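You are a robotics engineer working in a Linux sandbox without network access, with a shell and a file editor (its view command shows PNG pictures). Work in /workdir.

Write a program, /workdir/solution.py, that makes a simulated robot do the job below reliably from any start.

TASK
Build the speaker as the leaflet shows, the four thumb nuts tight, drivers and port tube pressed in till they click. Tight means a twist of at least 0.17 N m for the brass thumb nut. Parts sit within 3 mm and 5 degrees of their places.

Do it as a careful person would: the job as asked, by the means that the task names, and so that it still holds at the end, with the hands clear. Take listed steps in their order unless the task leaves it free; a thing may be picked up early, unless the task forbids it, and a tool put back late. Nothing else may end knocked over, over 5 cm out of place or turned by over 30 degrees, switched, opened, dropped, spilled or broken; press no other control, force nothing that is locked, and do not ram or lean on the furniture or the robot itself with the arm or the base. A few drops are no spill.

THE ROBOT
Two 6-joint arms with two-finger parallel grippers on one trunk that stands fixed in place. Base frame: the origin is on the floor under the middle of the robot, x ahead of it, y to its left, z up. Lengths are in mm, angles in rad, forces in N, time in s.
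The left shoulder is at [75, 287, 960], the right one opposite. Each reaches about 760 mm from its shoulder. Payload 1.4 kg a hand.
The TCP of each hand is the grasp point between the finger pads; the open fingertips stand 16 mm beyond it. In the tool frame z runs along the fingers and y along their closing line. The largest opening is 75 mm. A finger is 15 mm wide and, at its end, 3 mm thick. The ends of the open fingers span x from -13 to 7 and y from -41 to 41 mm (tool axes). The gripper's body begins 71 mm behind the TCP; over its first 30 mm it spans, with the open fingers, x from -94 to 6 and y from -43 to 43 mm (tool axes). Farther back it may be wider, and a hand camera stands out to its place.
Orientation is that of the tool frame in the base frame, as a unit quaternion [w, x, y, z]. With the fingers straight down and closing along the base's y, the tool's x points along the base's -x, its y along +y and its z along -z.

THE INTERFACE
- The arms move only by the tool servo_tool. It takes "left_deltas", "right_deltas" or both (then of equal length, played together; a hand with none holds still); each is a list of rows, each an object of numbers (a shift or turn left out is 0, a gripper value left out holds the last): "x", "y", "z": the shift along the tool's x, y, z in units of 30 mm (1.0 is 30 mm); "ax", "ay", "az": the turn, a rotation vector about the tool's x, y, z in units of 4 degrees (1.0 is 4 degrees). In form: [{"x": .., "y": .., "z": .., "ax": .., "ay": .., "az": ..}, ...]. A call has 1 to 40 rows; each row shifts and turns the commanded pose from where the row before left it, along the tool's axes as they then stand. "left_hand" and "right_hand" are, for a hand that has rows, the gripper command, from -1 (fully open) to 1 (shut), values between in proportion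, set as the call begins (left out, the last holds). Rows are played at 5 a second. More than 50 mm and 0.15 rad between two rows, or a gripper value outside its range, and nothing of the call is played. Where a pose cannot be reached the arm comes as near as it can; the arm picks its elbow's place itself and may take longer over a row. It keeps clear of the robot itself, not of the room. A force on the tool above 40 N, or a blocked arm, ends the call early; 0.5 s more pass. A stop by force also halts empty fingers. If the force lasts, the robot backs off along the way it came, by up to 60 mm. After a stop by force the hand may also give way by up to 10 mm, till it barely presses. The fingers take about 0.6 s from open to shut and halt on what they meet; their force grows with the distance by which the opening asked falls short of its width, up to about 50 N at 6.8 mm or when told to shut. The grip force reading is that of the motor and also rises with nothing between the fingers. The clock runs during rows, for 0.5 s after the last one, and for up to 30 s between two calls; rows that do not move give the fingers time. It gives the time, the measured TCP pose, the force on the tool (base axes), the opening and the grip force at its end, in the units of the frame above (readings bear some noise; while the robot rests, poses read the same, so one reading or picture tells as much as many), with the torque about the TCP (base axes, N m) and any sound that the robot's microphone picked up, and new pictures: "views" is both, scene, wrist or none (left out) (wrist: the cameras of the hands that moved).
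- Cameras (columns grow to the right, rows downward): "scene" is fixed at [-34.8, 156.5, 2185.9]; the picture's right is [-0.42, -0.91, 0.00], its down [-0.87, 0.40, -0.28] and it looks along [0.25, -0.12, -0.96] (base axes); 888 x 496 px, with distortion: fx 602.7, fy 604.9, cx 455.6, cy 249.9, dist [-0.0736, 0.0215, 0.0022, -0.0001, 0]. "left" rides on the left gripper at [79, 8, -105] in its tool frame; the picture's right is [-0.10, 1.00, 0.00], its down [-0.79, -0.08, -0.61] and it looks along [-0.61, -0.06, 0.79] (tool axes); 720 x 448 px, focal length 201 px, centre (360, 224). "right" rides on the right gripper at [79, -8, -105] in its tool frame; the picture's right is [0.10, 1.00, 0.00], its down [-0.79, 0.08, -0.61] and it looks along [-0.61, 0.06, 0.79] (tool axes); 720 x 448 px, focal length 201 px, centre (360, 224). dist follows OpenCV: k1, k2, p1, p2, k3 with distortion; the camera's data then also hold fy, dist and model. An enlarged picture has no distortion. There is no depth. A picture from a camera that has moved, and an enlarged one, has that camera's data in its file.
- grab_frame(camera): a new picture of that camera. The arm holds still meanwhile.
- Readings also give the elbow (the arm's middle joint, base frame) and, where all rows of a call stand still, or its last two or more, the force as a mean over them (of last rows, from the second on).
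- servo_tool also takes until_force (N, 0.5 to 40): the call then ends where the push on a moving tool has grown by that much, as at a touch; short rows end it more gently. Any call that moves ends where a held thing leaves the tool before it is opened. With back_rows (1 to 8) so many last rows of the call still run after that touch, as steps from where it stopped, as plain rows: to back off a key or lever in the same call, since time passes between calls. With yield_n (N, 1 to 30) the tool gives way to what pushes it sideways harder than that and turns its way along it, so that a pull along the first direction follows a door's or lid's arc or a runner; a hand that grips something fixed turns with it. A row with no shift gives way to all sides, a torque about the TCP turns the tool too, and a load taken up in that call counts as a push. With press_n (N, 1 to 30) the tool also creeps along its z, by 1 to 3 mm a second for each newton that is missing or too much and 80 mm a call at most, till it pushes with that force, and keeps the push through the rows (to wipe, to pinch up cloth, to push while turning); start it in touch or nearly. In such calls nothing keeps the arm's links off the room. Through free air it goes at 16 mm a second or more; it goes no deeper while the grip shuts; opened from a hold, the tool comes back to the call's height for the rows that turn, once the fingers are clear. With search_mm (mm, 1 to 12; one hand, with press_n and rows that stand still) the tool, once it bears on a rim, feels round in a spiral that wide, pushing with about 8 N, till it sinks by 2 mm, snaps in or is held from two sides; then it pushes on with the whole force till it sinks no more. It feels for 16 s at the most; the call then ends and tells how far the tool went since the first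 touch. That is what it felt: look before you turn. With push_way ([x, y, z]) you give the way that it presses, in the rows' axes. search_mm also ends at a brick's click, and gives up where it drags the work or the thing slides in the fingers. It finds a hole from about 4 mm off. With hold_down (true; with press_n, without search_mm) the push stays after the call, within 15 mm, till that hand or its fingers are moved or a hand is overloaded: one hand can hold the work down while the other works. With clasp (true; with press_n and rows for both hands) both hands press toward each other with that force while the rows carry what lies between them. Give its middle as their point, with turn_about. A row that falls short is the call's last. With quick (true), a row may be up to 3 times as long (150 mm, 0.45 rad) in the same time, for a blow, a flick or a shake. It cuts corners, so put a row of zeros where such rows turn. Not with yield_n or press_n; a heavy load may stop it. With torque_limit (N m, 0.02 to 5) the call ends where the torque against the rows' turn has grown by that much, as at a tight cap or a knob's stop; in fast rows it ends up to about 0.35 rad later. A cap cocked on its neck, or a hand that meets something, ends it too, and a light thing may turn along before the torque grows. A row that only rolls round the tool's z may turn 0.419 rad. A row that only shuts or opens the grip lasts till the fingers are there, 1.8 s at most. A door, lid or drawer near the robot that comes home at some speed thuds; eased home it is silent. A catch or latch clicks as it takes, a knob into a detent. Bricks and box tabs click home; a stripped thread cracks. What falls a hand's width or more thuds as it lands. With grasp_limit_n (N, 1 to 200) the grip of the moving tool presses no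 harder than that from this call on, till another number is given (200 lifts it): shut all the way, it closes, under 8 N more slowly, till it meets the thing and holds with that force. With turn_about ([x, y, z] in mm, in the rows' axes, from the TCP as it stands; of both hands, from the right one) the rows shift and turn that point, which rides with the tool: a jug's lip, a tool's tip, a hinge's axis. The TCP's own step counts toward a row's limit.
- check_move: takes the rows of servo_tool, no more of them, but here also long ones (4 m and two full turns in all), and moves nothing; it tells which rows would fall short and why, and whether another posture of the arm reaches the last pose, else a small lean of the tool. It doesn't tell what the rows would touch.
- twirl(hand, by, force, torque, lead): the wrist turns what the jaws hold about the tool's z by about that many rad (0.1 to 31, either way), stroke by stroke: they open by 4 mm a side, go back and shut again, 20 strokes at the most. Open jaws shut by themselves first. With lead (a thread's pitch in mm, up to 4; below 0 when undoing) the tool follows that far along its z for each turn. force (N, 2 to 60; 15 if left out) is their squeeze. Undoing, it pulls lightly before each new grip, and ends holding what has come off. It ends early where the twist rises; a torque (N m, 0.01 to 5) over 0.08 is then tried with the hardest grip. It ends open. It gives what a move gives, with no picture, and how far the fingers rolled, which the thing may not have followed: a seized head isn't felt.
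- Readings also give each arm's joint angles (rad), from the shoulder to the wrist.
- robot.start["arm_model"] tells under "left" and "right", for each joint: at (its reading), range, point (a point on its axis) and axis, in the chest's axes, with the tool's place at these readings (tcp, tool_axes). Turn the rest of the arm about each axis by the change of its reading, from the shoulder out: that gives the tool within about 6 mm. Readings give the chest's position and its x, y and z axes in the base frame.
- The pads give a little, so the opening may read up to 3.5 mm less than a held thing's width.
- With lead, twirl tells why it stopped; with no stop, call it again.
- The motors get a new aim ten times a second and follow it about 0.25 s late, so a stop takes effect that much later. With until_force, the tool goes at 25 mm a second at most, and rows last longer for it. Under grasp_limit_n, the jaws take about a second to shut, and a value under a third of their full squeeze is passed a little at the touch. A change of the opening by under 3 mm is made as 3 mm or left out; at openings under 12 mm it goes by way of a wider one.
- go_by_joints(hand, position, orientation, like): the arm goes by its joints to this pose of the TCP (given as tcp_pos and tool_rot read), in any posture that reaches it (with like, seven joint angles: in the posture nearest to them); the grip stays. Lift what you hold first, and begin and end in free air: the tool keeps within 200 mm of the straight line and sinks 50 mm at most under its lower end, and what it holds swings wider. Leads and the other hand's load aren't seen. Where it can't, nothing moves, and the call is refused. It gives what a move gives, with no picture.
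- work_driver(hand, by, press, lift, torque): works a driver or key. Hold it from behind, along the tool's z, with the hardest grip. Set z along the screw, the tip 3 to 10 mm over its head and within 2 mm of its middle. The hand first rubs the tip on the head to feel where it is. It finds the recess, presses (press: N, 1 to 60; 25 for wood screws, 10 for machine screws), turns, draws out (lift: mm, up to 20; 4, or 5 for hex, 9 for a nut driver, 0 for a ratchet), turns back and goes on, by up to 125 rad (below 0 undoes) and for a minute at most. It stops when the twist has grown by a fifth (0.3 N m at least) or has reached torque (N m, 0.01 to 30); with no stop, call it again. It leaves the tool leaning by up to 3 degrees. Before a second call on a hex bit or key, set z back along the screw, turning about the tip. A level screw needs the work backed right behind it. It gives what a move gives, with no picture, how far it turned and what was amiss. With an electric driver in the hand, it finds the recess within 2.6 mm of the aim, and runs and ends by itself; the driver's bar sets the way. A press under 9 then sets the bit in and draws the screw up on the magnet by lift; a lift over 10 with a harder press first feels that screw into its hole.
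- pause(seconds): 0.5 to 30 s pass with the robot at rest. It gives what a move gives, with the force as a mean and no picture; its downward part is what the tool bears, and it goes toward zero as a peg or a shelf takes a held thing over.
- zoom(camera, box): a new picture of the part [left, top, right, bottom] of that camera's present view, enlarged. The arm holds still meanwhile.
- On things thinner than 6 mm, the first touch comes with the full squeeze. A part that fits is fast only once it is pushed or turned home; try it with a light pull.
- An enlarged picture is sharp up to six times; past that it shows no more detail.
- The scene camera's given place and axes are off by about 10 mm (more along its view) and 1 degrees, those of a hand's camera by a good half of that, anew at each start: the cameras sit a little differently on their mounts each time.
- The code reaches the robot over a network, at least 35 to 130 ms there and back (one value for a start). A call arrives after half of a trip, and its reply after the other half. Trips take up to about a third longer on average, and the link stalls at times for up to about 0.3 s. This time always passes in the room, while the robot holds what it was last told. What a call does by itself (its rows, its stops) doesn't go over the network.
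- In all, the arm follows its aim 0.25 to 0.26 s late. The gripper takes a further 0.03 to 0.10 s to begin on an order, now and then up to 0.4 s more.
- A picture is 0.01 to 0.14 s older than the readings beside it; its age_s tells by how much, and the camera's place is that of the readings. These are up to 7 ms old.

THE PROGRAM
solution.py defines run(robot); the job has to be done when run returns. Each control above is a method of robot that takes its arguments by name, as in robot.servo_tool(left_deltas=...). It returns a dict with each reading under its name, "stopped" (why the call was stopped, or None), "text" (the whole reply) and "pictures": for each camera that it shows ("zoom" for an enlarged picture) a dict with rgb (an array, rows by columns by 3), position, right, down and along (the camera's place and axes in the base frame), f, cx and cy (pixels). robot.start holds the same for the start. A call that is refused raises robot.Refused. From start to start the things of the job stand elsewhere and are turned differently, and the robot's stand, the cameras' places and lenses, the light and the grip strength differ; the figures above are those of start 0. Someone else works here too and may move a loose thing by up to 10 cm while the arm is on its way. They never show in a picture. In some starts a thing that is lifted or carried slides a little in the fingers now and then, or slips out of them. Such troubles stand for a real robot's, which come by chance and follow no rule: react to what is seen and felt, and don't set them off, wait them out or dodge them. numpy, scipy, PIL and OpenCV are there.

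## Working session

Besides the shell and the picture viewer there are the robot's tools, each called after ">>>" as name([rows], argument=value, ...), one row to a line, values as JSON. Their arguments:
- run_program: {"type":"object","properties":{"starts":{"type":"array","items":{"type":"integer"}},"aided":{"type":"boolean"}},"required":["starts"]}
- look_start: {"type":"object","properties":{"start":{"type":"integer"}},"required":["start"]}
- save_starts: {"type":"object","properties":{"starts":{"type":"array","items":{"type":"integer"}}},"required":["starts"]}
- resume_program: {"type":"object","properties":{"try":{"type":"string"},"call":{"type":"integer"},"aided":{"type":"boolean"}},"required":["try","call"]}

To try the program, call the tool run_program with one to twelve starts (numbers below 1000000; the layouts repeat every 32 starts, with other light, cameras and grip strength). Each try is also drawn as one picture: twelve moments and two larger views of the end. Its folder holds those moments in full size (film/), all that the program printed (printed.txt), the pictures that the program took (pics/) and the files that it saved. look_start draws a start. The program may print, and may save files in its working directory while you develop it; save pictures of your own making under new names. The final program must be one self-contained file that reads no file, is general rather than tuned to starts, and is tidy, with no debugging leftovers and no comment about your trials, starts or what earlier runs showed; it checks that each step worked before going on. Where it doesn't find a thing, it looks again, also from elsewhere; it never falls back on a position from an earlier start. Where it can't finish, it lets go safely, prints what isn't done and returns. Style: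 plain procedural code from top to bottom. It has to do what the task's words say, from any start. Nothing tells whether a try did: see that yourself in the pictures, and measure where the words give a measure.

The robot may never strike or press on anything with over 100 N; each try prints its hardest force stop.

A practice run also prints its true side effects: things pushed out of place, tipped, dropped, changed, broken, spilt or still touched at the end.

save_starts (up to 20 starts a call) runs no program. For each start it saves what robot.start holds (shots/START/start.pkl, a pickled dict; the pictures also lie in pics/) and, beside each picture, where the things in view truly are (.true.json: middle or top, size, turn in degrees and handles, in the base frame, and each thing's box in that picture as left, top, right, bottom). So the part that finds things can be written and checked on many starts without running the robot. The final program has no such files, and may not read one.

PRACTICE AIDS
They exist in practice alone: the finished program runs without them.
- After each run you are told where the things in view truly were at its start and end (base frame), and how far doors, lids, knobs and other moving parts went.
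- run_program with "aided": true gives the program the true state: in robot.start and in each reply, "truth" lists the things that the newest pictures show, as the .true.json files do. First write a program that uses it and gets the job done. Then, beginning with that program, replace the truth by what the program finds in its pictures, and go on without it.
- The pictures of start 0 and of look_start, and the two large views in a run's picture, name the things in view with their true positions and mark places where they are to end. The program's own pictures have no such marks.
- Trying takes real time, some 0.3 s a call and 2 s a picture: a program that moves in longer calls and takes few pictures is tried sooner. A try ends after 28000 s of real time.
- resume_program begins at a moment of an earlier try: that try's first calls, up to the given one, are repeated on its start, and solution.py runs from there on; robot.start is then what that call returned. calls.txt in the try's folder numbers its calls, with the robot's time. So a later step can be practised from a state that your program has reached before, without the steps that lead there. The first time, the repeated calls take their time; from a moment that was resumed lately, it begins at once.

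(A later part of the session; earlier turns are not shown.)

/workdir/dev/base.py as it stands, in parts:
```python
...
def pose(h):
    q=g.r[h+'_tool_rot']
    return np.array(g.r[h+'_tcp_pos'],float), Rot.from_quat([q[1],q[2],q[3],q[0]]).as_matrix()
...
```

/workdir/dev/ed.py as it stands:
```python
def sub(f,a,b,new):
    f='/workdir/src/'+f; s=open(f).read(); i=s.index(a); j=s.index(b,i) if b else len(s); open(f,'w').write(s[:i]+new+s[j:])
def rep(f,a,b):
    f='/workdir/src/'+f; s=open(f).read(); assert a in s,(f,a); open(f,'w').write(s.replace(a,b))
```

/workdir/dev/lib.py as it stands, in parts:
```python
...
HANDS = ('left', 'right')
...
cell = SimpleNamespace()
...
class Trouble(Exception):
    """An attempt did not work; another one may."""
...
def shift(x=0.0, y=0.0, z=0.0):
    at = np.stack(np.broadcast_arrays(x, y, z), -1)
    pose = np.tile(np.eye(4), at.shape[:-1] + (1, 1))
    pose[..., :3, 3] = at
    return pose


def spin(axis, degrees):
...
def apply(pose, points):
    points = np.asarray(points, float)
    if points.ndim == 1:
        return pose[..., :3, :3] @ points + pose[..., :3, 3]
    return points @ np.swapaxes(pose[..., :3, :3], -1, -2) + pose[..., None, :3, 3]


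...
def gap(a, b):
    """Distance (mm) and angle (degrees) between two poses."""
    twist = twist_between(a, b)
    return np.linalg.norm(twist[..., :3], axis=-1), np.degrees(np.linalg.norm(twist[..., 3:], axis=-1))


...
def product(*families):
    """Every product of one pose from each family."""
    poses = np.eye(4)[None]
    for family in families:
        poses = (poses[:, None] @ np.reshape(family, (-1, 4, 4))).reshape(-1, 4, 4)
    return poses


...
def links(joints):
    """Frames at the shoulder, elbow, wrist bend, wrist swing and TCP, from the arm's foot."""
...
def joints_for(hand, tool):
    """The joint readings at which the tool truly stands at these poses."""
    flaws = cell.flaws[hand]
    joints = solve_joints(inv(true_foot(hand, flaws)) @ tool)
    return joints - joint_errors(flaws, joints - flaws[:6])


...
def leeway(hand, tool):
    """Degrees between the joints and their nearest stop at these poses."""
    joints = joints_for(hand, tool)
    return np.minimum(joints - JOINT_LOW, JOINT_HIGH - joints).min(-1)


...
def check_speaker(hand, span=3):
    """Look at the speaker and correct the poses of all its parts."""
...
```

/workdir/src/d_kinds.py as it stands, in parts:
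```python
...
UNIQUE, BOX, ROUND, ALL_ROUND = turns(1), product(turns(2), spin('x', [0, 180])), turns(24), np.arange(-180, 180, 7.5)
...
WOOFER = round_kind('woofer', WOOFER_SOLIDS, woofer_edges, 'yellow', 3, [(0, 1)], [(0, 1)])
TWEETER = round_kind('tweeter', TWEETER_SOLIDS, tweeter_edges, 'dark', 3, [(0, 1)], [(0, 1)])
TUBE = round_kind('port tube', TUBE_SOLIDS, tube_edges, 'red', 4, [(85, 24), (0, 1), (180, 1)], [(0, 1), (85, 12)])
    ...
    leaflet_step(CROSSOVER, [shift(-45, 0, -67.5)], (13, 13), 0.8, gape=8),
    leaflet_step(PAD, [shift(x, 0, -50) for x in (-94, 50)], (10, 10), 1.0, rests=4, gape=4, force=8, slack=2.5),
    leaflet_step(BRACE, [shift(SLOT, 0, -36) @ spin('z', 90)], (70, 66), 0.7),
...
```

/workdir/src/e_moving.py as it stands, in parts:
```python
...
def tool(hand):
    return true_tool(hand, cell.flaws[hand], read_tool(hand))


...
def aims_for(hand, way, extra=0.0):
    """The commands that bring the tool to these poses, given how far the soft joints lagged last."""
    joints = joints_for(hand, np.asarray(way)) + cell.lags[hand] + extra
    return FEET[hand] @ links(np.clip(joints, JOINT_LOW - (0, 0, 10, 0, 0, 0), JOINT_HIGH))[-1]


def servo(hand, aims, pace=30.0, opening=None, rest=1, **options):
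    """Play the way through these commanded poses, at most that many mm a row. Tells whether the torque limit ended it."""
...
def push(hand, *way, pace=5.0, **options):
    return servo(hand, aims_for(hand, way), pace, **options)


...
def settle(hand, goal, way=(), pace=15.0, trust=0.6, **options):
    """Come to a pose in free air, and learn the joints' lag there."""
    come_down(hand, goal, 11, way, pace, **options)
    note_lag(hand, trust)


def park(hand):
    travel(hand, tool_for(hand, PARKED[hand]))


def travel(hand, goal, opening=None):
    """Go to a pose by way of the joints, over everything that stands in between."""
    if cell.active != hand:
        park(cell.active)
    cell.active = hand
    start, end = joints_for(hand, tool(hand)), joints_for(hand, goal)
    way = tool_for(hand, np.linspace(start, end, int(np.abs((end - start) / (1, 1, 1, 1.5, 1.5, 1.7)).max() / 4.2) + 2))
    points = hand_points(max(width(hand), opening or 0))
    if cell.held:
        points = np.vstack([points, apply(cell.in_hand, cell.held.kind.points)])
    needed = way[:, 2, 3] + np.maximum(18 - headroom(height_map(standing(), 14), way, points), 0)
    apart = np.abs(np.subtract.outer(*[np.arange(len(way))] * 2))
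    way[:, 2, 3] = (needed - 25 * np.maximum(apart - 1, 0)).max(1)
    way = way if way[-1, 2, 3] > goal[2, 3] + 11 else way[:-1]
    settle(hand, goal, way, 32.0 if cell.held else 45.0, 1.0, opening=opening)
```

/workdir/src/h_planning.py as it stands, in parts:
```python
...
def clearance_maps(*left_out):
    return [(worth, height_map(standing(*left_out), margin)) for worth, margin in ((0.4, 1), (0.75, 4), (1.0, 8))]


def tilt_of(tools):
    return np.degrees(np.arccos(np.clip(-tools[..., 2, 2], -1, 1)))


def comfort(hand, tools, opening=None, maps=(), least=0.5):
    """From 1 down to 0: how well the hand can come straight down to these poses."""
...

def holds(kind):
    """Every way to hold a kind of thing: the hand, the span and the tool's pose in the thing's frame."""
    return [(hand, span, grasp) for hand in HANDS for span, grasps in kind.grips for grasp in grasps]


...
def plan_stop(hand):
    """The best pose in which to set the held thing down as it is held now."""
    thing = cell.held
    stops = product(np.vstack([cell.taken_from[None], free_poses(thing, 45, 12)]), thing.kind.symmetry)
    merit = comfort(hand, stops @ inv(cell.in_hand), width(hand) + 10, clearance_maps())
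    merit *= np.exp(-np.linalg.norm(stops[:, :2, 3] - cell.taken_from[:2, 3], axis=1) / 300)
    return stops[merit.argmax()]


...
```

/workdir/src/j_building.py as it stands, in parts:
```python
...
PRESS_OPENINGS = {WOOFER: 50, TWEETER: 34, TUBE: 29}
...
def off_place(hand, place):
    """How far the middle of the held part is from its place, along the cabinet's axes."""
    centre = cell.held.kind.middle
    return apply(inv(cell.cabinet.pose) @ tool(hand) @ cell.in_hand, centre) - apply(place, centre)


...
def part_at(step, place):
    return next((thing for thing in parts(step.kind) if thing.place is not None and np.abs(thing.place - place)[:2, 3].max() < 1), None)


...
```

```bash
cd /workdir && cat src/j_building.py; cat dev/harness.py; cat dev/build.sh dev/res.sh dev/nt.sh dev/xdrop.py
```

```text
# ---------------------------------------------------------------- the steps of the leaflet

ASIDES = np.mgrid[-5:5:41j, -5:5:41j].reshape(2, -1).T
NUT_SEAT, PITCH = 27.0, 1.0
SNUG, TIGHT = 0.25, 0.42
PRESS_OPENINGS = {WOOFER: 50, TWEETER: 34, TUBE: 29}


def over(place, height):
    """The tool's pose that holds the part that high over its place in the cabinet."""
    return cell.cabinet.pose @ shift(z=height) @ place @ inv(cell.in_hand)


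def off_place(hand, place):
    """How far the middle of the held part is from its place, along the cabinet's axes."""
    centre = cell.held.kind.middle
    return apply(inv(cell.cabinet.pose) @ tool(hand) @ cell.in_hand, centre) - apply(place, centre)


def line_up(hand, place, height, within):
    for more in np.arange(5) * 0.2:
        settle(hand, over(place, height))
        if np.hypot(*off_place(hand, place)[:2]) < within + more:
            break


def look_and_line_up(hand, step, place):
    if not check_hold(hand) or not fits_between(hand, over(place, step.rests), cell.span, -6):
        raise Trouble(f'the {step.kind.name} has slid in the hand')
    settle(hand, over(place, step.engages[0] + 4))
    check_speaker(hand)


def sink(hand, step, place):
    """Push a part that has engaged on down to where it rests. Tells whether it got there."""
    for extra in (0, 4, 8):
        push(hand, over(place, (step.rests or -3) - extra), pace=6)
        if off_place(hand, place)[2] < step.rests + 2.4:
            return True
        check_hold(hand)
    return False


def enter(hand, step, place):
    """Lower the held part gently where it is likeliest to go in, and so on, until it sinks to where it rests."""
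    top, bottom = step.engages
    sight = (inv(cell.cabinet.pose) @ tool(hand))[:2, 1]
    across = ASIDES @ unit(sight)
    chance = (1 + ((ASIDES ** 2).sum(1) + across ** 2) / 8) ** -2.5
    for peck in range(24):
        aim = shift(*ASIDES[chance.argmax()]) @ place
        if peck % 4 == 0:
            look_and_line_up(hand, step, aim)
        if peck % 4 or np.hypot(*off_place(hand, aim)[:2]) > step.within:
            line_up(hand, aim, top + 4, step.within)
        above = off_place(hand, place)
        push(hand, over(aim, bottom - 6), pace=2.5)
        below = off_place(hand, place)
        if below[2] < bottom - 2.5 and sink(hand, step, place):
            return
        if not holding(hand):
            break
        for tried in (above, below):
            chance *= 1 - 0.55 * np.exp(-((ASIDES - tried[:2]) ** 2).sum(1) / step.within ** 2)
        push(hand, over(aim, top + 8), pace=12, rest=0)
    raise Trouble(f'the {step.kind.name} does not go in')


def confirm(hand, thing, place, slack):
    """See that a part that was let go sits at its place."""
    thing.pose = cell.cabinet.pose @ place
    if thing.kind is not BAFFLE:
        check_speaker(hand)
        thing.pose = cell.cabinet.pose @ place
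    view = look(hand, thing)
    seated = refit([view], thing, 3, [3, 3, 0.3, 0.3, 0.3, 3])
    found = refit([view], thing, 9, [6, 6, 4, 8, 8, 8])
    found = seated if seated.share > 0.8 * found.share else found
    if found.share < 0.4:
        forget(thing)
        raise Trouble(f'the {thing.kind.name} is not seen at its place')
    if np.any(np.greater(gap(found.pose, thing.pose), (slack, 5))):
        thing.pose = found.pose
        raise Trouble(f'the {thing.kind.name} is off its place')
    thing.place = place


def fit_in(hand, step, place):
    """Bring the held part to its place in the speaker."""
    thing = cell.held
    clear = max(step.engages[0], -apply(place, thing.kind.points)[:, 2].min()) + 20
    travel(hand, over(place, clear))
    check_speaker(hand, 8)
    enter(hand, step, place)
    let_go(hand, step.gape, 55 - min(place[2, 3], 0) / 2)
    confirm(hand, thing, place, step.slack)


def bring(step, place):
    """Move the best placed loose part one stage on toward a place. Tells whether it is there."""
    goal = cell.cabinet.pose @ shift(z=step.rests) @ place
    plans = []
    for thing in sorted(loose(step.kind), key=lambda thing: gap(thing.pose, goal)[0]):
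        plans.append((plan_move(thing, goal[None], step.gape), thing))
        if plans[-1][0].merit > 0.1:
            break
    plan, thing = max(plans, key=lambda entry: entry[0].merit)
    if plan.merit <= 0:
        raise Trouble(f'no way was found to bring a {step.kind.name} to its place')
    place = place @ inv(goal) @ plan.goal
    if not take(thing, plan, step.force):
        return False
    if plan.final:
        fit_in(plan.hand, step, place)
    else:
        set_down(plan.hand, plan.goal)
    cell.bad_grasps.pop()
    return plan.final


def bring_cabinet():
    """Move the cabinet one stage on toward where the whole job is in reach. Tells whether it is there."""
    find_missing()
    plan = plan_cabinet()
    if plan is None or plan.merit <= 0:
        return True
    if take(cell.cabinet, plan):
        set_down(plan.hand, plan.goal)
        cell.bad_grasps.pop()
    return False


def come_to_nut(hand, nut, grasp):
    travel(hand, shift(z=25) @ nut.pose @ grasp, opening=NUT_OPENING)
    check_speaker(hand, 8)
    if refit([look(hand, nut)], nut, 4, [3, 3, 2, 1, 1, 1]).share < 0.4:
        forget(nut)
        raise Trouble('a thumb nut is gone from its stud')
    settle(hand, nut.pose @ grasp)


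def run_down(hand, nut, arc):
    """Turn a nut stroke by stroke until it bites. Its thread also gives a jolt as it catches, which does not count."""
    come_to_nut(hand, nut, arc[0])
    for _ in range(int(8 * 48 / len(arc))):
        tools, to_go = nut.pose @ arc, nut.place[2, 3] - NUT_SEAT
        bites = push(hand, tools[0], *tools[::2], pace=32, opening=0, rest=0, quick=True, torque_limit=SNUG if to_go < 4.5 else 2.5 * SNUG)
        reached = gap(tools, tool(hand))[1].argmin()
        nut.place = shift(z=-min(reached / 48 * PITCH, to_go)) @ nut.place
        nut.pose = cell.cabinet.pose @ nut.place
        if bites:
            break
        push(hand, tools[reached], *tools[reached:0:-3], tools[0], pace=48, opening=NUT_OPENING, rest=0, quick=True)
    grip(hand, NUT_OPENING)
    push(hand, shift(z=25) @ tool(hand), pace=12, rest=0)
    renew_aim(hand)


def tighten(nut):
    """Run a nut down, then turn it on in small steps, reading the twist at rest. Tells whether it is tight."""
    hand, arc = plan_arc(nut)
    run_down(hand, nut, arc)
    come_to_nut(hand, nut, arc[0])
    grip(hand, 0)
    for grasp in arc[1:9]:
        push(hand, nut.pose @ grasp, pace=10, rest=2)
        nut.done = cell.readings[hand + '_wrist_torque'][2] > TIGHT
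        if nut.done:
            break
    grip(hand, NUT_OPENING)
    push(hand, shift(z=30) @ tool(hand), pace=12)
    found = refit([look(hand, nut)], nut, 4, [3, 3, 3, 1, 1, 1])
    nut.done &= (inv(cell.cabinet.pose) @ found.pose)[2, 3] < NUT_SEAT + 2.5
    return nut.done


def press_home(thing):
    """Press on a part's flange with both fingertips, harder and harder until it clicks. Tells whether it did."""
    opening = PRESS_OPENINGS[thing.kind]
    holds = product(ROUND, spin('y', 180 - np.array([0, 10, 20, 30])), shift(z=-16))
    tools = thing.pose @ holds
    ease = {hand: comfort(hand, shift(z=4) @ tools, opening, clearance_maps(thing)) / (1 + gap(tools, tool(hand))[1] / 300) for hand in HANDS}
    hand = max(HANDS, key=lambda hand: ease[hand].max() * (1 + (hand == cell.active)))
    hold = holds[ease[hand].argmax()]
    travel(hand, shift(z=22) @ thing.pose @ hold, opening)
    check_speaker(hand, 5)
    settle(hand, shift(z=7) @ thing.pose @ hold)
    cell.sounds = ''
    for depth in range(20, 90, 8):
        push(hand, shift(z=-depth) @ thing.pose @ hold, pace=5)
        thing.done = 'snap' in cell.sounds
        if thing.done or cell.readings[hand + '_force'][2] > 29:
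            break
    push(hand, thing.pose @ hold, shift(z=35) @ thing.pose @ hold, pace=12)
    return thing.done


def part_at(step, place):
    return next((thing for thing in parts(step.kind) if thing.place is not None and np.abs(thing.place - place)[:2, 3].max() < 1), None)


def fill(step, place):
    """One attempt at getting a part to a place. Tells whether it is there."""
    find_missing()
    if not loose(step.kind):
        raise Defeat(f'a {step.kind.name} was not found')
    return bring(step, place)


def finish(step, place):
    """One attempt at making the part at a place fast. Tells whether it is."""
    thing = part_at(step, place)
    if thing is None:
        fill(step, place)
        return False
    return tighten(thing) if step.kind is NUT else press_home(thing)


def persist(attempt, *arguments):
    """Repeat an attempt until it works; after trouble, get clear and look round first."""
    upset = False
    for _ in range(16):
        try:
            if upset:
                get_clear()
                look_again(lambda: True, middle(cell.cabinet))
                upset = False
            level_speaker()
            if attempt(*arguments):
                return
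        except Trouble as trouble:
            print(f'{trouble}; trying again')
            upset = True
    raise Defeat('it did not work in 16 attempts')


def build():
    persist(bring_cabinet)
    for step in STEPS.values():
        for place in step.places:
            persist(fill, step, place)
            if step.kind in PRESS_OPENINGS:
                persist(finish, step, place)
        if step.kind is NUT:
            for place in sorted(step.places, key=lambda place: (cell.cabinet.pose @ place)[1, 3]):
                persist(finish, step, place)


def not_done():
    """The leaflet's steps that are still open."""
    return [step.kind.name for step in STEPS.values() for place in step.places
            if not (thing := part_at(step, place)) or step.kind.symmetry is ROUND and not thing.done]


def run(robot):
    start_up(robot)
    try:
        survey()
        build()
    except (Trouble, Defeat) as reason:
        print(f'Giving up: {reason}')
    for _ in range(3):
        try:
            get_clear()
            park(cell.active)
            break
        except Trouble as trouble:
            print(trouble)
    print('Not done: ' + ', '.join(not_done()) if not_done() else 'The speaker is built.')


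# ======== dev harness (not in the final program)
import pickle, sys, time, traceback, io
np.set_printoptions(precision=2, suppress=True, linewidth=200)
LOG=[]; NOTE=open('note.txt','w'); T0=time.time()
def note(*a): _print('%.0f #%d'%(cell.readings['time_s'],len(LOG)-1),*a,file=NOTE,flush=True)
_print=print
def print(*a):
    note('PRINT',*a); t=str(a[0])[:60]
    if t!=getattr(cell,'said',None): _print('#%d'%(len(LOG)-1),t)
    cell.said=t
_call=call
def call(name, **kw):
    r=_call(name,**kw)
    LOG.append(dict(name=name,kw=kw,r={k:v for k,v in r.items() if k!='pictures'},state={k:v for k,v in cell.readings.items() if k not in('pictures','truth','arm_model')},
        pics={c:{k:v for k,v in p.items() if k!='rgb'} for c,p in (r.get('pictures') or {}).items()},flaws={h:f.copy() for h,f in cell.flaws.items()},
        world=freeze() if name=='zoom' else None))
    if r.get('stopped'): note('STOP',name,r['stopped'])
    if r.get('heard'): note('HEARD',r['heard'])
    return r
def dev_start(robot):
    r=robot.start
    LOG.append(dict(name='start',kw=None,r={k:v for k,v in r.items() if k!='pictures'},state={k:v for k,v in r.items() if k!='pictures'},pics={c:{k:v for k,v in p.items() if k!='rgb'} for c,p in (r.get('pictures') or {}).items()}))
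def dev_save(): pickle.dump(LOG,open('log.pkl','wb'))
def show(p): return '(%.1f %.1f %.1f y%.1f t%.1f)'%(*p[:3,3],heading(p),np.degrees(np.arccos(np.clip(abs(p[2,2]),-1,1))))
def diff(a,b):
    t=twist_between(a,b); return '[%.1f %.1f %.1f|%.1f %.1f %.1f]'%(*t[:3],*np.degrees(t[3:]))
def dev_draw(view,things,tag):
    im=np.ascontiguousarray((np.exp(view.log)-12).clip(0,255).astype('uint8')[:,:,::-1])
    cv2.drawContours(im,cv2.findContours(view.free,cv2.RETR_LIST,cv2.CHAIN_APPROX_NONE)[0],-1,(160,60,0),1)
    for t,pose in things:
        for name,ed in visible_edges(view,t.kind,pose,screens(t)):
            for q in to_pixels(view,apply(pose,ed[:,:3])): cv2.circle(im,(int((q[0]-.5)*16),int((q[1]-.5)*16)),16,(0,255,0),-1,cv2.LINE_AA,4)
    cv2.putText(im,'%d %s'%(len(LOG)-1,tag),(5,20),0,0.6,(255,255,0),2); cv2.imwrite('ov_%03d.jpg'%(len(LOG)-1),im)
_refit,_snap=refit,snap
def snap(*a,**k):
    cell.view=_snap(*a,**k); return cell.view
def refit(views,thing,*a,**k):
    f=_refit(views,thing,*a,**k)
    if len(views)==1 and views[0] is cell.view and (views[0].f>250 or f.count<0.6*f.shown or gap(f.pose,thing.pose)[0]>3):
        note('  refit',thing.kind.name,'%.2f n%d'%(f.share,f.count),diff(thing.pose,f.pose)); dev_draw(views[0],[(thing,f.pose)],'%.2f'%f.share)
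    return f
_off=off_place
def off_place(h,place):
    r=_off(h,place)
    if getattr(cell,'noted',None)==len(LOG): return r
    cell.noted=len(LOG); note('  off',diff(place,inv(cell.cabinet.pose)@tool(h)@cell.in_hand),'F',np.round(cell.readings[h+'_force']),'w',width(h)); return r
def status(h,goal=None,tag=''):
    r=cell.readings; note(tag,'F',np.round(r[h+'_force'],1),'T',np.round(r[h+'_wrist_torque'],2),'w',r[h+'_width'],'g',r[h+'_grasp_force'],diff(goal,tool(h)) if goal is not None else '')
KINDS={k.name:k for k in list(globals().values()) if isinstance(k,Record) and hasattr(k,'solids')}
def freeze():
    d={k:v for k,v in vars(cell).items() if k not in ('robot','things','boards','cabinet','held','view','lenses','readings','last_seen')}
    d['lenses']={h:{k:v for k,v in l.items() if k!='rgb'} for h,l in cell.lenses.items()}
    d['readings']={k:v for k,v in cell.readings.items() if k not in('pictures','truth','arm_model','text')}
    d['last_seen']={k.name:v for k,v in getattr(cell,'last_seen',{}).items()}
    d['things']=[{**vars(t),'kind':t.kind.name} for t in cell.things]; d['heldi']=cell.things.index(cell.held) if cell.held else None
    return pickle.dumps(d)
def checkpoint(tag):
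    open('cp_%03d.pkl'%(len(LOG)-1),'wb').write(freeze()); note('CHECKPOINT',tag,'real %d cpu %d'%(time.time()-T0,time.process_time()))
def restore(robot,d):
    cell.bad_grasps=[]; vars(cell).update(d); cell.robot=robot; cell.things=[Record(**{**t,'kind':KINDS[t['kind']]}) for t in d['things']]
    cell.last_seen={KINDS[k]:v for k,v in d['last_seen'].items()}
    cell.boards=[t for t in cell.things if t.kind is BOARD]; cell.cabinet=[t for t in cell.things if t.kind is CABINET][0]
    cell.held=cell.things[d['heldi']] if d['heldi'] is not None else None
def _trace(name,before=None,after=None):
    fn=globals()[name]
    def g(*a,**k):
        if before: before(*a,**k)
        r=fn(*a,**k)
        if after: after(r,*a,**k)
        return r
    globals()[name]=g
def _things(*a):
    for t in cell.things[1:]: note('   ',t.kind.name,show(shift(*middle(t)-t.pose[:3,3])@t.pose),'' if t.place is None else 'placed')
_trace('survey',after=_things)
_trace('look_again',lambda *a:note('LOOK AGAIN'),lambda r,*a:note('missing',[k.name for k in missing()]))
_trace('get_clear',lambda:status(cell.active,tag='GET CLEAR'))
_trace('bring_cabinet',lambda:checkpoint('cabinet'))
_trace('fill',lambda s,p:checkpoint('fill '+s.kind.name))
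_trace('tighten',lambda n:checkpoint('tighten'),lambda r,n:note('tight',r))
_trace('press_home',lambda n:checkpoint('press '+n.kind.name),lambda r,n:note('pressed',r))
_trace('take',lambda t,p,*a:note('TAKE',t.kind.name,show(t.pose),p.hand,'span',p.span,show(t.pose@p.relabel@p.grasp),'merit %.2f'%p.merit,'final' if p.final else 'stop',show(p.goal)),
       lambda r,t,p,*a:status(p.hand,tag='  taken') if r else note('REPLAN'))
_trace('push',lambda *a,**k:k.get('pace')==2.5 and note('PECK'))
_trace('forget',lambda t:note('FORGET',t.kind.name,show(t.pose)))
_trace('new_thing',after=lambda r,k,p:hasattr(cell,'last_seen') and note('FOUND',k.name,show(p)))
_trace('set_down',lambda h,p:note('SET DOWN',show(p)))
_trace('let_go',lambda h,*a:status(h,tag='  let go'))
_survey=survey
def dev_resume(robot):
    import base64; restore(robot,pickle.loads(base64.b64decode(RESUME))); LOG.extend([LOG[0]]*RESUME_AT)
_run=run
def run(robot):
    dev_start(robot)
    if 'RESUME' in globals(): globals().update(start_up=dev_resume,survey=lambda:None)
    try: _run(robot)
    except Exception: _print(traceback.format_exc()[-900:])
    finally: dev_save(); _print('t %d real %d from %s'%(cell.readings['time_s'],time.time()-T0,time.strftime('%H:%M',time.gmtime(T0))))
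#!/bin/bash
# build.sh [x.py] : with an argument, a dev build (harness + experiment); without, the final program
cd /workdir; cat src/[a-z]_*.py > dev/lib.py
if [ -n "$1" ]; then cat dev/lib.py dev/harness.py "$@" > solution.py; else cp dev/lib.py solution.py; fi
python3 -m py_compile solution.py
#!/bin/bash
# res.sh RUN CALL x.py : dev build that restores the checkpoint of that run
cd /workdir; d=runs/$1; printf "RESUME='%s'\nRESUME_AT=%d\n" "$(base64 -w0 $d/cp_$(printf %03d $2).pkl)" $2 > /tmp/resume.py
dev/build.sh /tmp/resume.py "${@:3}"; echo $d
#!/bin/bash
# nt.sh RUN FROM TO : notes in a range of calls, without routine speaker fits
awk -v a=$2 -v b=$3 '{n=substr($2,2)+0; if(n>=a && n<=b) print}' /workdir/runs/$1/note.txt | grep -v -E "refit (cabinet|baffle) 0.[6789].*\[-?[01]\.. -?[01]\.. -?[01]\..\|" | cut -d' ' -f2- | sed 's/  */ /g' | cut -c1-${4:-170}

def build():
    rng=np.random.default_rng(int(abs(cell.robot.start['left_tcp_pos'][0])*10))
    for kind in (BRACE,CROSSOVER,PAD,PAD,WOOFER,WOOFER,TWEETER,BAFFLE):
        try:
            if not loose(kind): continue
            thing=loose(kind)[0]; maps=clearance_maps(thing)
            m=takes(thing,GAPE,maps,0.5); s,hold=np.unravel_index(m.argmax(),m.shape); hand,span,grasp=holds(kind)[hold]
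            if m.max()<=0: continue
            g=thing.pose@kind.symmetry[s]@grasp
            travel(hand,shift(z=HOVER)@g,opening=min(span+GAPE,75)); thing.pose=refit([look(hand,thing,14)],thing,12,[8,8,1,1,1,8]).pose
            g=thing.pose@kind.symmetry[s]@grasp
            come_down(hand,g,HOVER-8,pace=9); grip(hand,0,STEPS[kind].force)
            up=shift(z=rng.choice([45,70,100]))@g; way=unit(middle(cell.cabinet)-g[:3,3])*(1,1,0)
            if kind is BAFFLE: up=shift(z=50)@g
            push(hand,up,pace=12,rest=0)
            to=nudge(up,np.r_[way*rng.uniform(0,50)+(0,0,10),rng.normal(0,0.03 if kind is BAFFLE else 0.15,3)])
            push(hand,to,pace=30,rest=0)
            push(hand,shift(*way*30+(0,0,20))@to,pace=25,opening=min(span+14,75),grasp_limit_n=200)
            push(hand,shift(z=max(930-tool(hand)[2,3],5))@tool(hand),pace=20)
            cell.things.remove(thing)
        except Trouble as t: print(t)
    checkpoint('dropped'); truth={}
    for hand in HANDS:
        look_round(hand)
    for e in LOG[-30:]:
        T=e['r'].get('truth') or []
        for t in (T['things'] if isinstance(T,dict) and 'things' in T else sum([v['things'] if isinstance(v,dict) else v for v in T.values()],[]) if isinstance(T,dict) else T): truth[(t['name'],round(t['centre'][0]/20),round(t['centre'][1]/20))]=t
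    for t in truth.values():
        k=[k for k in STEPS if k.name.split()[-1] in t['name'] and k not in (NUT,TUBE)]
        if not k: continue
        p=np.array(t['centre']); tools=product(shift(p[0],p[1],max(p[2]+70,850)),turns(24),spin('y',180-np.array([0,15,30])))
        ease={h:comfort(h,tools,50,clearance_maps()) for h in HANDS}; hand=max(HANDS,key=lambda h:ease[h].max())
        try:
            travel(hand,tools[ease[hand].argmax()],opening=60); note('CLOSE',t['name'],p,'tilt',t.get('tilt'),t.get('foot_top_z'))
            look(hand,Record(kind=k[0],pose=shift(*p-k[0].middle)),20)
        except Trouble as t: print(t)
```

```bash
cd /workdir/dev && cat ed.py rp.py closeups.py sv.py; grep -n "support" ../src/*.py | cut -c1-170
```

```text
def sub(f,a,b,new):
    f='/workdir/src/'+f; s=open(f).read(); i=s.index(a); j=s.index(b,i) if b else len(s); open(f,'w').write(s[:i]+new+s[j:])
def rep(f,a,b):
    f='/workdir/src/'+f; s=open(f).read(); assert a in s,(f,a); open(f,'w').write(s.replace(a,b))
import pickle,glob,cv2,numpy as np
import lib
from lib import *
np.set_printoptions(precision=2, suppress=True, linewidth=220)
KINDS={k.name:k for k in list(vars(lib).values()) if isinstance(k,Record) and hasattr(k,'solids')}
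_L={}
def log(run):
    if run not in _L:
        d=f'/workdir/runs/{run}'; L=pickle.load(open(d+'/log.pkl','rb'))
        files=sorted((f for f in glob.glob(d+'/pics/*.png') if not f.split('/')[-1].startswith('000')),key=lambda f:int(f.split('/')[-1].split('_')[0]))
        E=[(i,e) for i,e in enumerate(L) if e['name']!='start' and e['pics']]
        files=files[-len(E):] if E else []
        for (i,e),f in zip(E,files): e['file']=f; e['i']=i
        _L[run]=L,[e for i,e in E]
    return _L[run]
def picture(e):
    p=dict(list(e['pics'].values())[0]); p['rgb']=cv2.imread(e['file'])[:,:,::-1].copy(); return p
def thaw(d):
    d=pickle.loads(d); vars(cell).update(d); cell.things=[Record(**{**t,'kind':KINDS[t['kind']]}) for t in d['things']]
    cell.last_seen={KINDS[k]:v for k,v in d['last_seen'].items()}
    cell.boards=[t for t in cell.things if t.kind is BOARD]; cell.cabinet=([t for t in cell.things if t.kind is CABINET]+[None])[0]
    cell.held=cell.things[d['heldi']] if d['heldi'] is not None else None
def restore(run,i): thaw(open(f'/workdir/runs/{run}/cp_%03d.pkl'%i,'rb').read())
def replay(run,i,world=True):
    """the view of call i, with the world as it was then"""
    e=log(run)[0][i]; h=e['kw']['camera']
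    if world: thaw(e['world'])
    v=make_view(h,picture(e),e['state'][h+'_width']); v.tool=v.pose@inv(true_mount(h,cell.flaws[h]))
    if world and cell.held: cell.held.pose=v.tool@cell.in_hand
    return v
def draw(view,things,im=None,col=(0,255,0),rad=14,hide=False):
    if im is None:
        im=np.ascontiguousarray((np.exp(view.log)-12).clip(0,255).astype('uint8')[:,:,::-1])
        cv2.drawContours(im,cv2.findContours(view.free,cv2.RETR_LIST,cv2.CHAIN_APPROX_NONE)[0],-1,(160,60,0),1)
    for t in things:
        if t.kind.edges is None: continue
        for name,ed in visible_edges(view,t.kind,t.pose,screens(t) if hide else []):
            for q in to_pixels(view,apply(t.pose,ed[:,:3])): cv2.circle(im,(int((q[0]-.5)*16),int((q[1]-.5)*16)),rad,col,-1,cv2.LINE_AA,4)
    return im
def sheet(ims,cols=2,scale=1,name='a.png'):
    ims=[cv2.resize(i,None,fx=scale,fy=scale,interpolation=cv2.INTER_AREA) for i in ims]
    while len(ims)%cols: ims.append(ims[0]*0)
    cv2.imwrite(name,np.vstack([np.hstack(ims[i:i+cols]) for i in range(0,len(ims),cols)]))
def show(p): return '(%.1f %.1f %.1f y%.1f t%.1f)'%(*p[:3,3],heading(p),np.degrees(np.arccos(np.clip(abs(p[2,2]),-1,1))))
def diff(a,b):
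    t=twist_between(a,b); return '[%.1f %.1f %.1f|%.1f %.1f %.1f]'%(*t[:3],*np.degrees(t[3:]))
def views(run,*calls,cols=2,scale=1):
    ims=[]
    for i in calls:
        v=replay(run,i); im=draw(v,[t for t in cell.things if t.kind is not BOARD],hide=True); cv2.putText(im,str(i),(5,20),0,0.6,(255,255,0),2); ims.append(im)
    sheet(ims,cols,scale)
def calls(run,a,b):
    L=log(run)[0]
    for i in range(a,b+1):
        e=L[i]; s=e['state']
        if e['name']!='servo_tool': print(i,e['name']); continue
        h='left' if 'left_deltas' in e['kw'] else 'right'; cell.readings=s; cell.flaws=e['flaws']
        print(i,'%.1f'%s['time_s'],h[0],len(e['kw'][h+'_deltas']),show(tool(h)),'w',s[h+'_width'],'F',*np.round(s[h+'_force']),'T',*s[h+'_wrist_torque'],'STOP' if e['r']['stopped'] else '')
from rp import *
import re
def closeups():
    out=[]
    for d in sorted(glob.glob('../runs/032_*')):
        run=d.split('/')[-1]
        for l in open(d+'/note.txt'):
            if 'CLOSE' in l:
                i=int(l.split()[1][1:])+1; name=l.split('CLOSE ')[1].split(' [')[0]; p=np.array(l.split('[')[1].split(']')[0].split(),float); tilt=float(l.split('tilt ')[1].split()[0])
                out.append((run,i,[k for k in STEPS if k.name.split()[-1] in name][0],p,tilt))
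    return out
if __name__=='__main__':
    ims=[]
    for run,i,k,p,tilt in sorted(closeups(),key=lambda c:c[2].name):
        print(k.name.split()[-1][:2],int(tilt),end='; ')
        if tilt>4 or k is BRACE:
            im=draw(replay(run,i),[])[:,100:620]; im=np.ascontiguousarray(im); cv2.putText(im,'%s #%d t%d'%(run[-2:],i,tilt),(5,35),0,1.2,(255,255,0),3); ims.append(im)
    sheet(ims,6,0.5)
from rp import *
import json,sys,time,resource
def survey_views(run):
    d=f'/workdir/runs/{run}/pics'
    def pic(f):
        p=json.load(open(f[:-3]+'json')); p['rgb']=cv2.imread(f)[:,:,::-1].copy(); return p
    files=sorted(glob.glob(d+'/*_zoom.png'),key=lambda f:int(f.split('/')[-1].split('_')[0]))[:14]
    r0=log('031_start34')[0][0]
    cell.readings=r0['state']; cell.mounts={h:inv(read_tool(h))@camera_of(r0['pics'][h]) for h in HANDS}
    try:
        L,E=log(run); ws=[e['state'][e['kw']['camera']+'_width'] for e in E[:14]]; cell.readings=L[0]['state']; cell.mounts={h:inv(read_tool(h))@camera_of(L[0]['pics'][h]) for h in HANDS}
    except FileNotFoundError: ws=([74.9]+[0]*6)*2
    cell.flaws={h:FLAWS_USUAL.copy() for h in HANDS}; cell.things=[]; cell.fingertips={}; cell.held=None; new_thing(CHEST,np.eye(4)); V=[]
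    for k,(f,w) in enumerate(zip(files,ws)):
        h=HANDS[k//7]; v=make_view(h,pic(f),w)
        if k%7==0:
            cell.fingertips[h],_=find_fingertips(v); cell.flaws[h][15:18]=FINGERTIPS-apply(cell.mounts[h],cell.fingertips[h])
        else: V.append(v)
    return V
if __name__=='__main__':
    for run in sys.argv[1:]:
        t=time.time(); V=survey_views(run); find_everything(V)
        print(run,'%.0fs'%(time.time()-t),resource.getrusage(0).ru_maxrss//1000,'MB',[k.name for k in missing()],' '.join('%s(%d %d %d t%d)'%(t.kind.name.split()[-1][:2],*middle(t),180-tilt_of(t.pose)) for t in cell.things[3:] if t.kind is not LEAFLET),flush=True)
../src/g_survey.py:103:def support(x, y):
../src/g_survey.py:146:    guesses = shift(z=support(*place[:2, 3]) - place[2, 3]) @ place @ kind.rests
../src/g_survey.py:261:    put_speaker(level(mark.pose, support(*mark.pose[:2, 3]) + RIM - TABLE + mark.place[2, 3]))
../src/h_planning.py:65:    spots = [shift(x, y, support(x, y)) for x in np.arange(cell.table_front + 45, right[0] + 120, step)
../src/i_handling.py:42:    upright = level(found.pose, support(*found.pose[:2, 3]) + thing.kind.rests[0][2, 3])
```

```bash
cd /workdir/dev && cp -r ../src /tmp/src_031 && python3 - <<'E'
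from ed import *
# ---- 1 press
sub('j_building.py','def press_home(thing):','def part_at(','''def press(hand, goal, force):
    """Lead each joint by as much as it gives way, so that the fingertips bear straight down at this pose."""
    joints = joints_for(hand, goal)
    heights = apply(links(joints + np.vstack([np.eye(6), np.zeros(6)]))[-1], (0, 0, 16))[:, 2]
    levers = np.degrees(heights[6] - heights[:6]) / 1000
    servo(hand, aims_for(hand, [goal], GIVE * levers * force), 5.0)


def press_home(thing):
    """Press on a part's flange with both fingertips, harder and harder until it clicks. Tells whether it did."""
    opening = PRESS_OPENINGS[thing.kind]
    grasps = product(ROUND, spin('y', 180 - np.array([0, 5, 10, 15, 20, 30])), shift(z=-16))
    tools = thing.pose @ grasps
    stiffness = 1 / (1 + ((tilt_of(tools) - 10) / 8) ** 2)
    hand, choice = best_of(shift(z=4) @ tools, opening, stiffness, thing)
    travel(hand, shift(z=22) @ tools[choice], opening)
    check_speaker(hand, 5)
    goal = thing.pose @ grasps[choice]
    settle(hand, shift(z=7) @ goal)
    cell.sounds = ''
    for force in range(10, 46, 4):
        press(hand, goal, force)
        thing.done = 'snap' in cell.sounds
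        if thing.done or cell.readings[hand + '_force'][2] > 29 or gap(tool(hand), goal)[0] > 9:
            break
    push(hand, goal, shift(z=35) @ goal, pace=12)
    return thing.done


''')
rep('j_building.py',"PRESS_OPENINGS = {WOOFER: 50, TWEETER: 34, TUBE: 29}\n","PRESS_OPENINGS = {WOOFER: 50, TWEETER: 34, TUBE: 29}\nGIVE = np.array([0.7, 0.7, 0.7, 4.0, 4.0, 4.0])  # degrees per N m\n")
rep('h_planning.py','def holds(kind):','''def best_of(tools, opening, worth, *left_out):
    """The hand, and the number of the pose, that is best to go to from where the hands stand."""
    maps = clearance_maps(*left_out)
    ease = np.array([worth * comfort(hand, tools, opening, maps) * (1.2 if hand == cell.active else 1) / (1 + gap(tools, tool(hand))[1] / 300)
                     for hand in HANDS])
    if ease.max() <= 0:
        raise Trouble('a place is out of reach')
    side, choice = np.unravel_index(ease.argmax(), ease.shape)
    return HANDS[side], choice


def holds(kind):''')
# ---- 2 sink
rep('j_building.py',"if off_place(hand, place)[2] < step.rests + 2.4:","if off_place(hand, place)[2] < step.rests + np.clip((step.engages[1] - step.rests) / 3, 2.4, 5):")
# ---- 3 pads
rep('d_kinds.py','force=8, slack=2.5','force=8, slack=2.2')
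# ---- 4 guards
rep('e_moving.py','''    if cell.active != hand:
        park(cell.active)
''','''    if leeway(hand, goal) < -12:
        raise Trouble('a place is out of reach')
    if cell.active != hand:
        park(cell.active)
''')
rep('h_planning.py','''    return stops[merit.argmax()]
''','''    return stops[merit.argmax()] if merit.max() > 0 else cell.taken_from
''')
E
grep -n "press" ../runs/031_start34/note.txt | head; ./nt.sh 031_start34 0 9999 | grep -A14 "CHECKPOINT press" | sed -n 1,60p | cut -c1-130
```

```text
345:1256 #519 CHECKPOINT press woofer real 1387 cpu 42
348:1271 #526 pressed True
365:1314 #545 CHECKPOINT press woofer real 1436 cpu 43
368:1331 #553 pressed True
383:1363 #572 CHECKPOINT press tweeter real 1486 cpu 44
384:1388 #585 pressed False
385:1388 #585 CHECKPOINT press tweeter real 1517 cpu 44
386:1411 #598 pressed False
387:1411 #598 CHECKPOINT press tweeter real 1548 cpu 45
388:1433 #611 pressed False
#519 CHECKPOINT press woofer real 1387 cpu 42
#525 HEARD snap
#526 pressed True
#526 CHECKPOINT fill woofer real 1399 cpu 42
#526 TAKE woofer (326.7 -377.1 788.4 y-0.1 t0.8) right span 58.0 (327.2 -375.8 797.3 y-105.0 t6.8) merit 0.85 final (356.2 61.6 84
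#529 refit port tube 0.91 n131 [-3.0 -2.0 -0.8|-0.4 0.7 0.9]
#530 refit woofer 0.88 n97 [0.0 -0.0 -0.5|-0.7 0.0 -0.7]
#533 taken F [ 0.5 0. -1.3] T [-0.02 0. 0. ] w 56.6 g 52.6 
#536 refit woofer 0.64 n57 [-0.1 0.5 0.0|0.1 -0.2 -0.1]
#538 off [-0.2 0.3 35.7|0.1 -0.3 -0.2] F [ 1. -0. -0.] w 56.6
#538 PECK
#539 off [0.7 -0.1 3.1|-0.2 -0.1 -0.3] F [ 0. -0. -0.] w 56.6
#540 off [0.7 0.0 2.7|-0.2 -0.2 -0.3] F [-1. -2. -2.] w 56.6
#540 let go F [-1.3 -1.6 -1.5] T [0.01 0.03 0.02] w 56.6 g 52.8 
#545 refit woofer 0.89 n98 [0.8 -0.1 0.0|-0.0 0.0 -0.0]
--
#545 CHECKPOINT press woofer real 1436 cpu 43
#552 HEARD snap
#553 pressed True
#553 CHECKPOINT fill tweeter real 1453 cpu 43
#553 TAKE tweeter (479.0 -63.7 764.8 y1.1 t0.1) right span 42.0 (474.6 -64.9 772.9 y-163.9 t22.4) merit 0.63 final (383.5 110.3 84
#556 refit tweeter 0.89 n98 [-1.6 -1.3 1.4|-0.1 0.2 1.2]
#559 taken F [ 1.8 0.1 -0.8] T [ 0.01 0.03 -0.02] w 40.6 g 53.4 
#562 refit tweeter 0.82 n63 [-0.4 -0.1 0.1|0.2 0.0 -0.0]
#564 off [-1.5 0.2 23.6|0.2 0.2 -0.0] F [ 0. -0. -1.] w 40.6
#565 off [-0.6 -0.4 21.4|0.2 0.0 -0.0] F [ 1. -0. 0.] w 40.6
#565 PECK
#566 off [-0.7 -0.2 12.8|0.1 0.2 -0.0] F [2. 1. 1.] w 40.6
#567 off [-0.5 -0.9 3.4|0.2 0.0 0.1] F [-4. -5. -1.] w 40.6
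#567 let go F [-4.3 -5.3 -1.3] T [0. 0.01 0.04] w 40.6 g 52.6 
#572 refit tweeter 0.79 n87 [0.9 1.2 0.2|0.1 -0.0 0.3]
--
#572 CHECKPOINT press tweeter real 1486 cpu 44
#585 pressed False
#585 CHECKPOINT press tweeter real 1517 cpu 44
#598 pressed False
#598 CHECKPOINT press tweeter real 1548 cpu 45
#611 pressed False
#611 CHECKPOINT press tweeter real 1576 cpu 45
#624 pressed False
#624 CHECKPOINT press tweeter real 1605 cpu 45
#637 pressed False
#637 CHECKPOINT press tweeter real 1635 cpu 45
#650 pressed False
#650 CHECKPOINT press tweeter real 1663 cpu 45
#663 pressed False
#663 CHECKPOINT press tweeter real 1692 cpu 46
#676 pressed False
#676 CHECKPOINT press tweeter real 1720 cpu 46
#689 pressed False
#689 CHECKPOINT press tweeter real 1749 cpu 46
#702 pressed False
#702 CHECKPOINT press tweeter real 1776 cpu 46
#715 pressed False
#715 CHECKPOINT press tweeter real 1807 cpu 47
#728 pressed False
#728 CHECKPOINT press tweeter real 1834 cpu 47
#735 STOP servo_tool stopped in row 2 (right hand): the force on the tool passed its limit at 40 N (the readings are from after th
#735 PRINT stopped in row 2 (right hand): the force on the tool passed its limit at 40 N (the readings are from after the stop); t
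#735 GET CLEAR F [ 0.3 -1.1 1.7] T [0.08 0.01 0.02] w 33.6 g 0.1 
```

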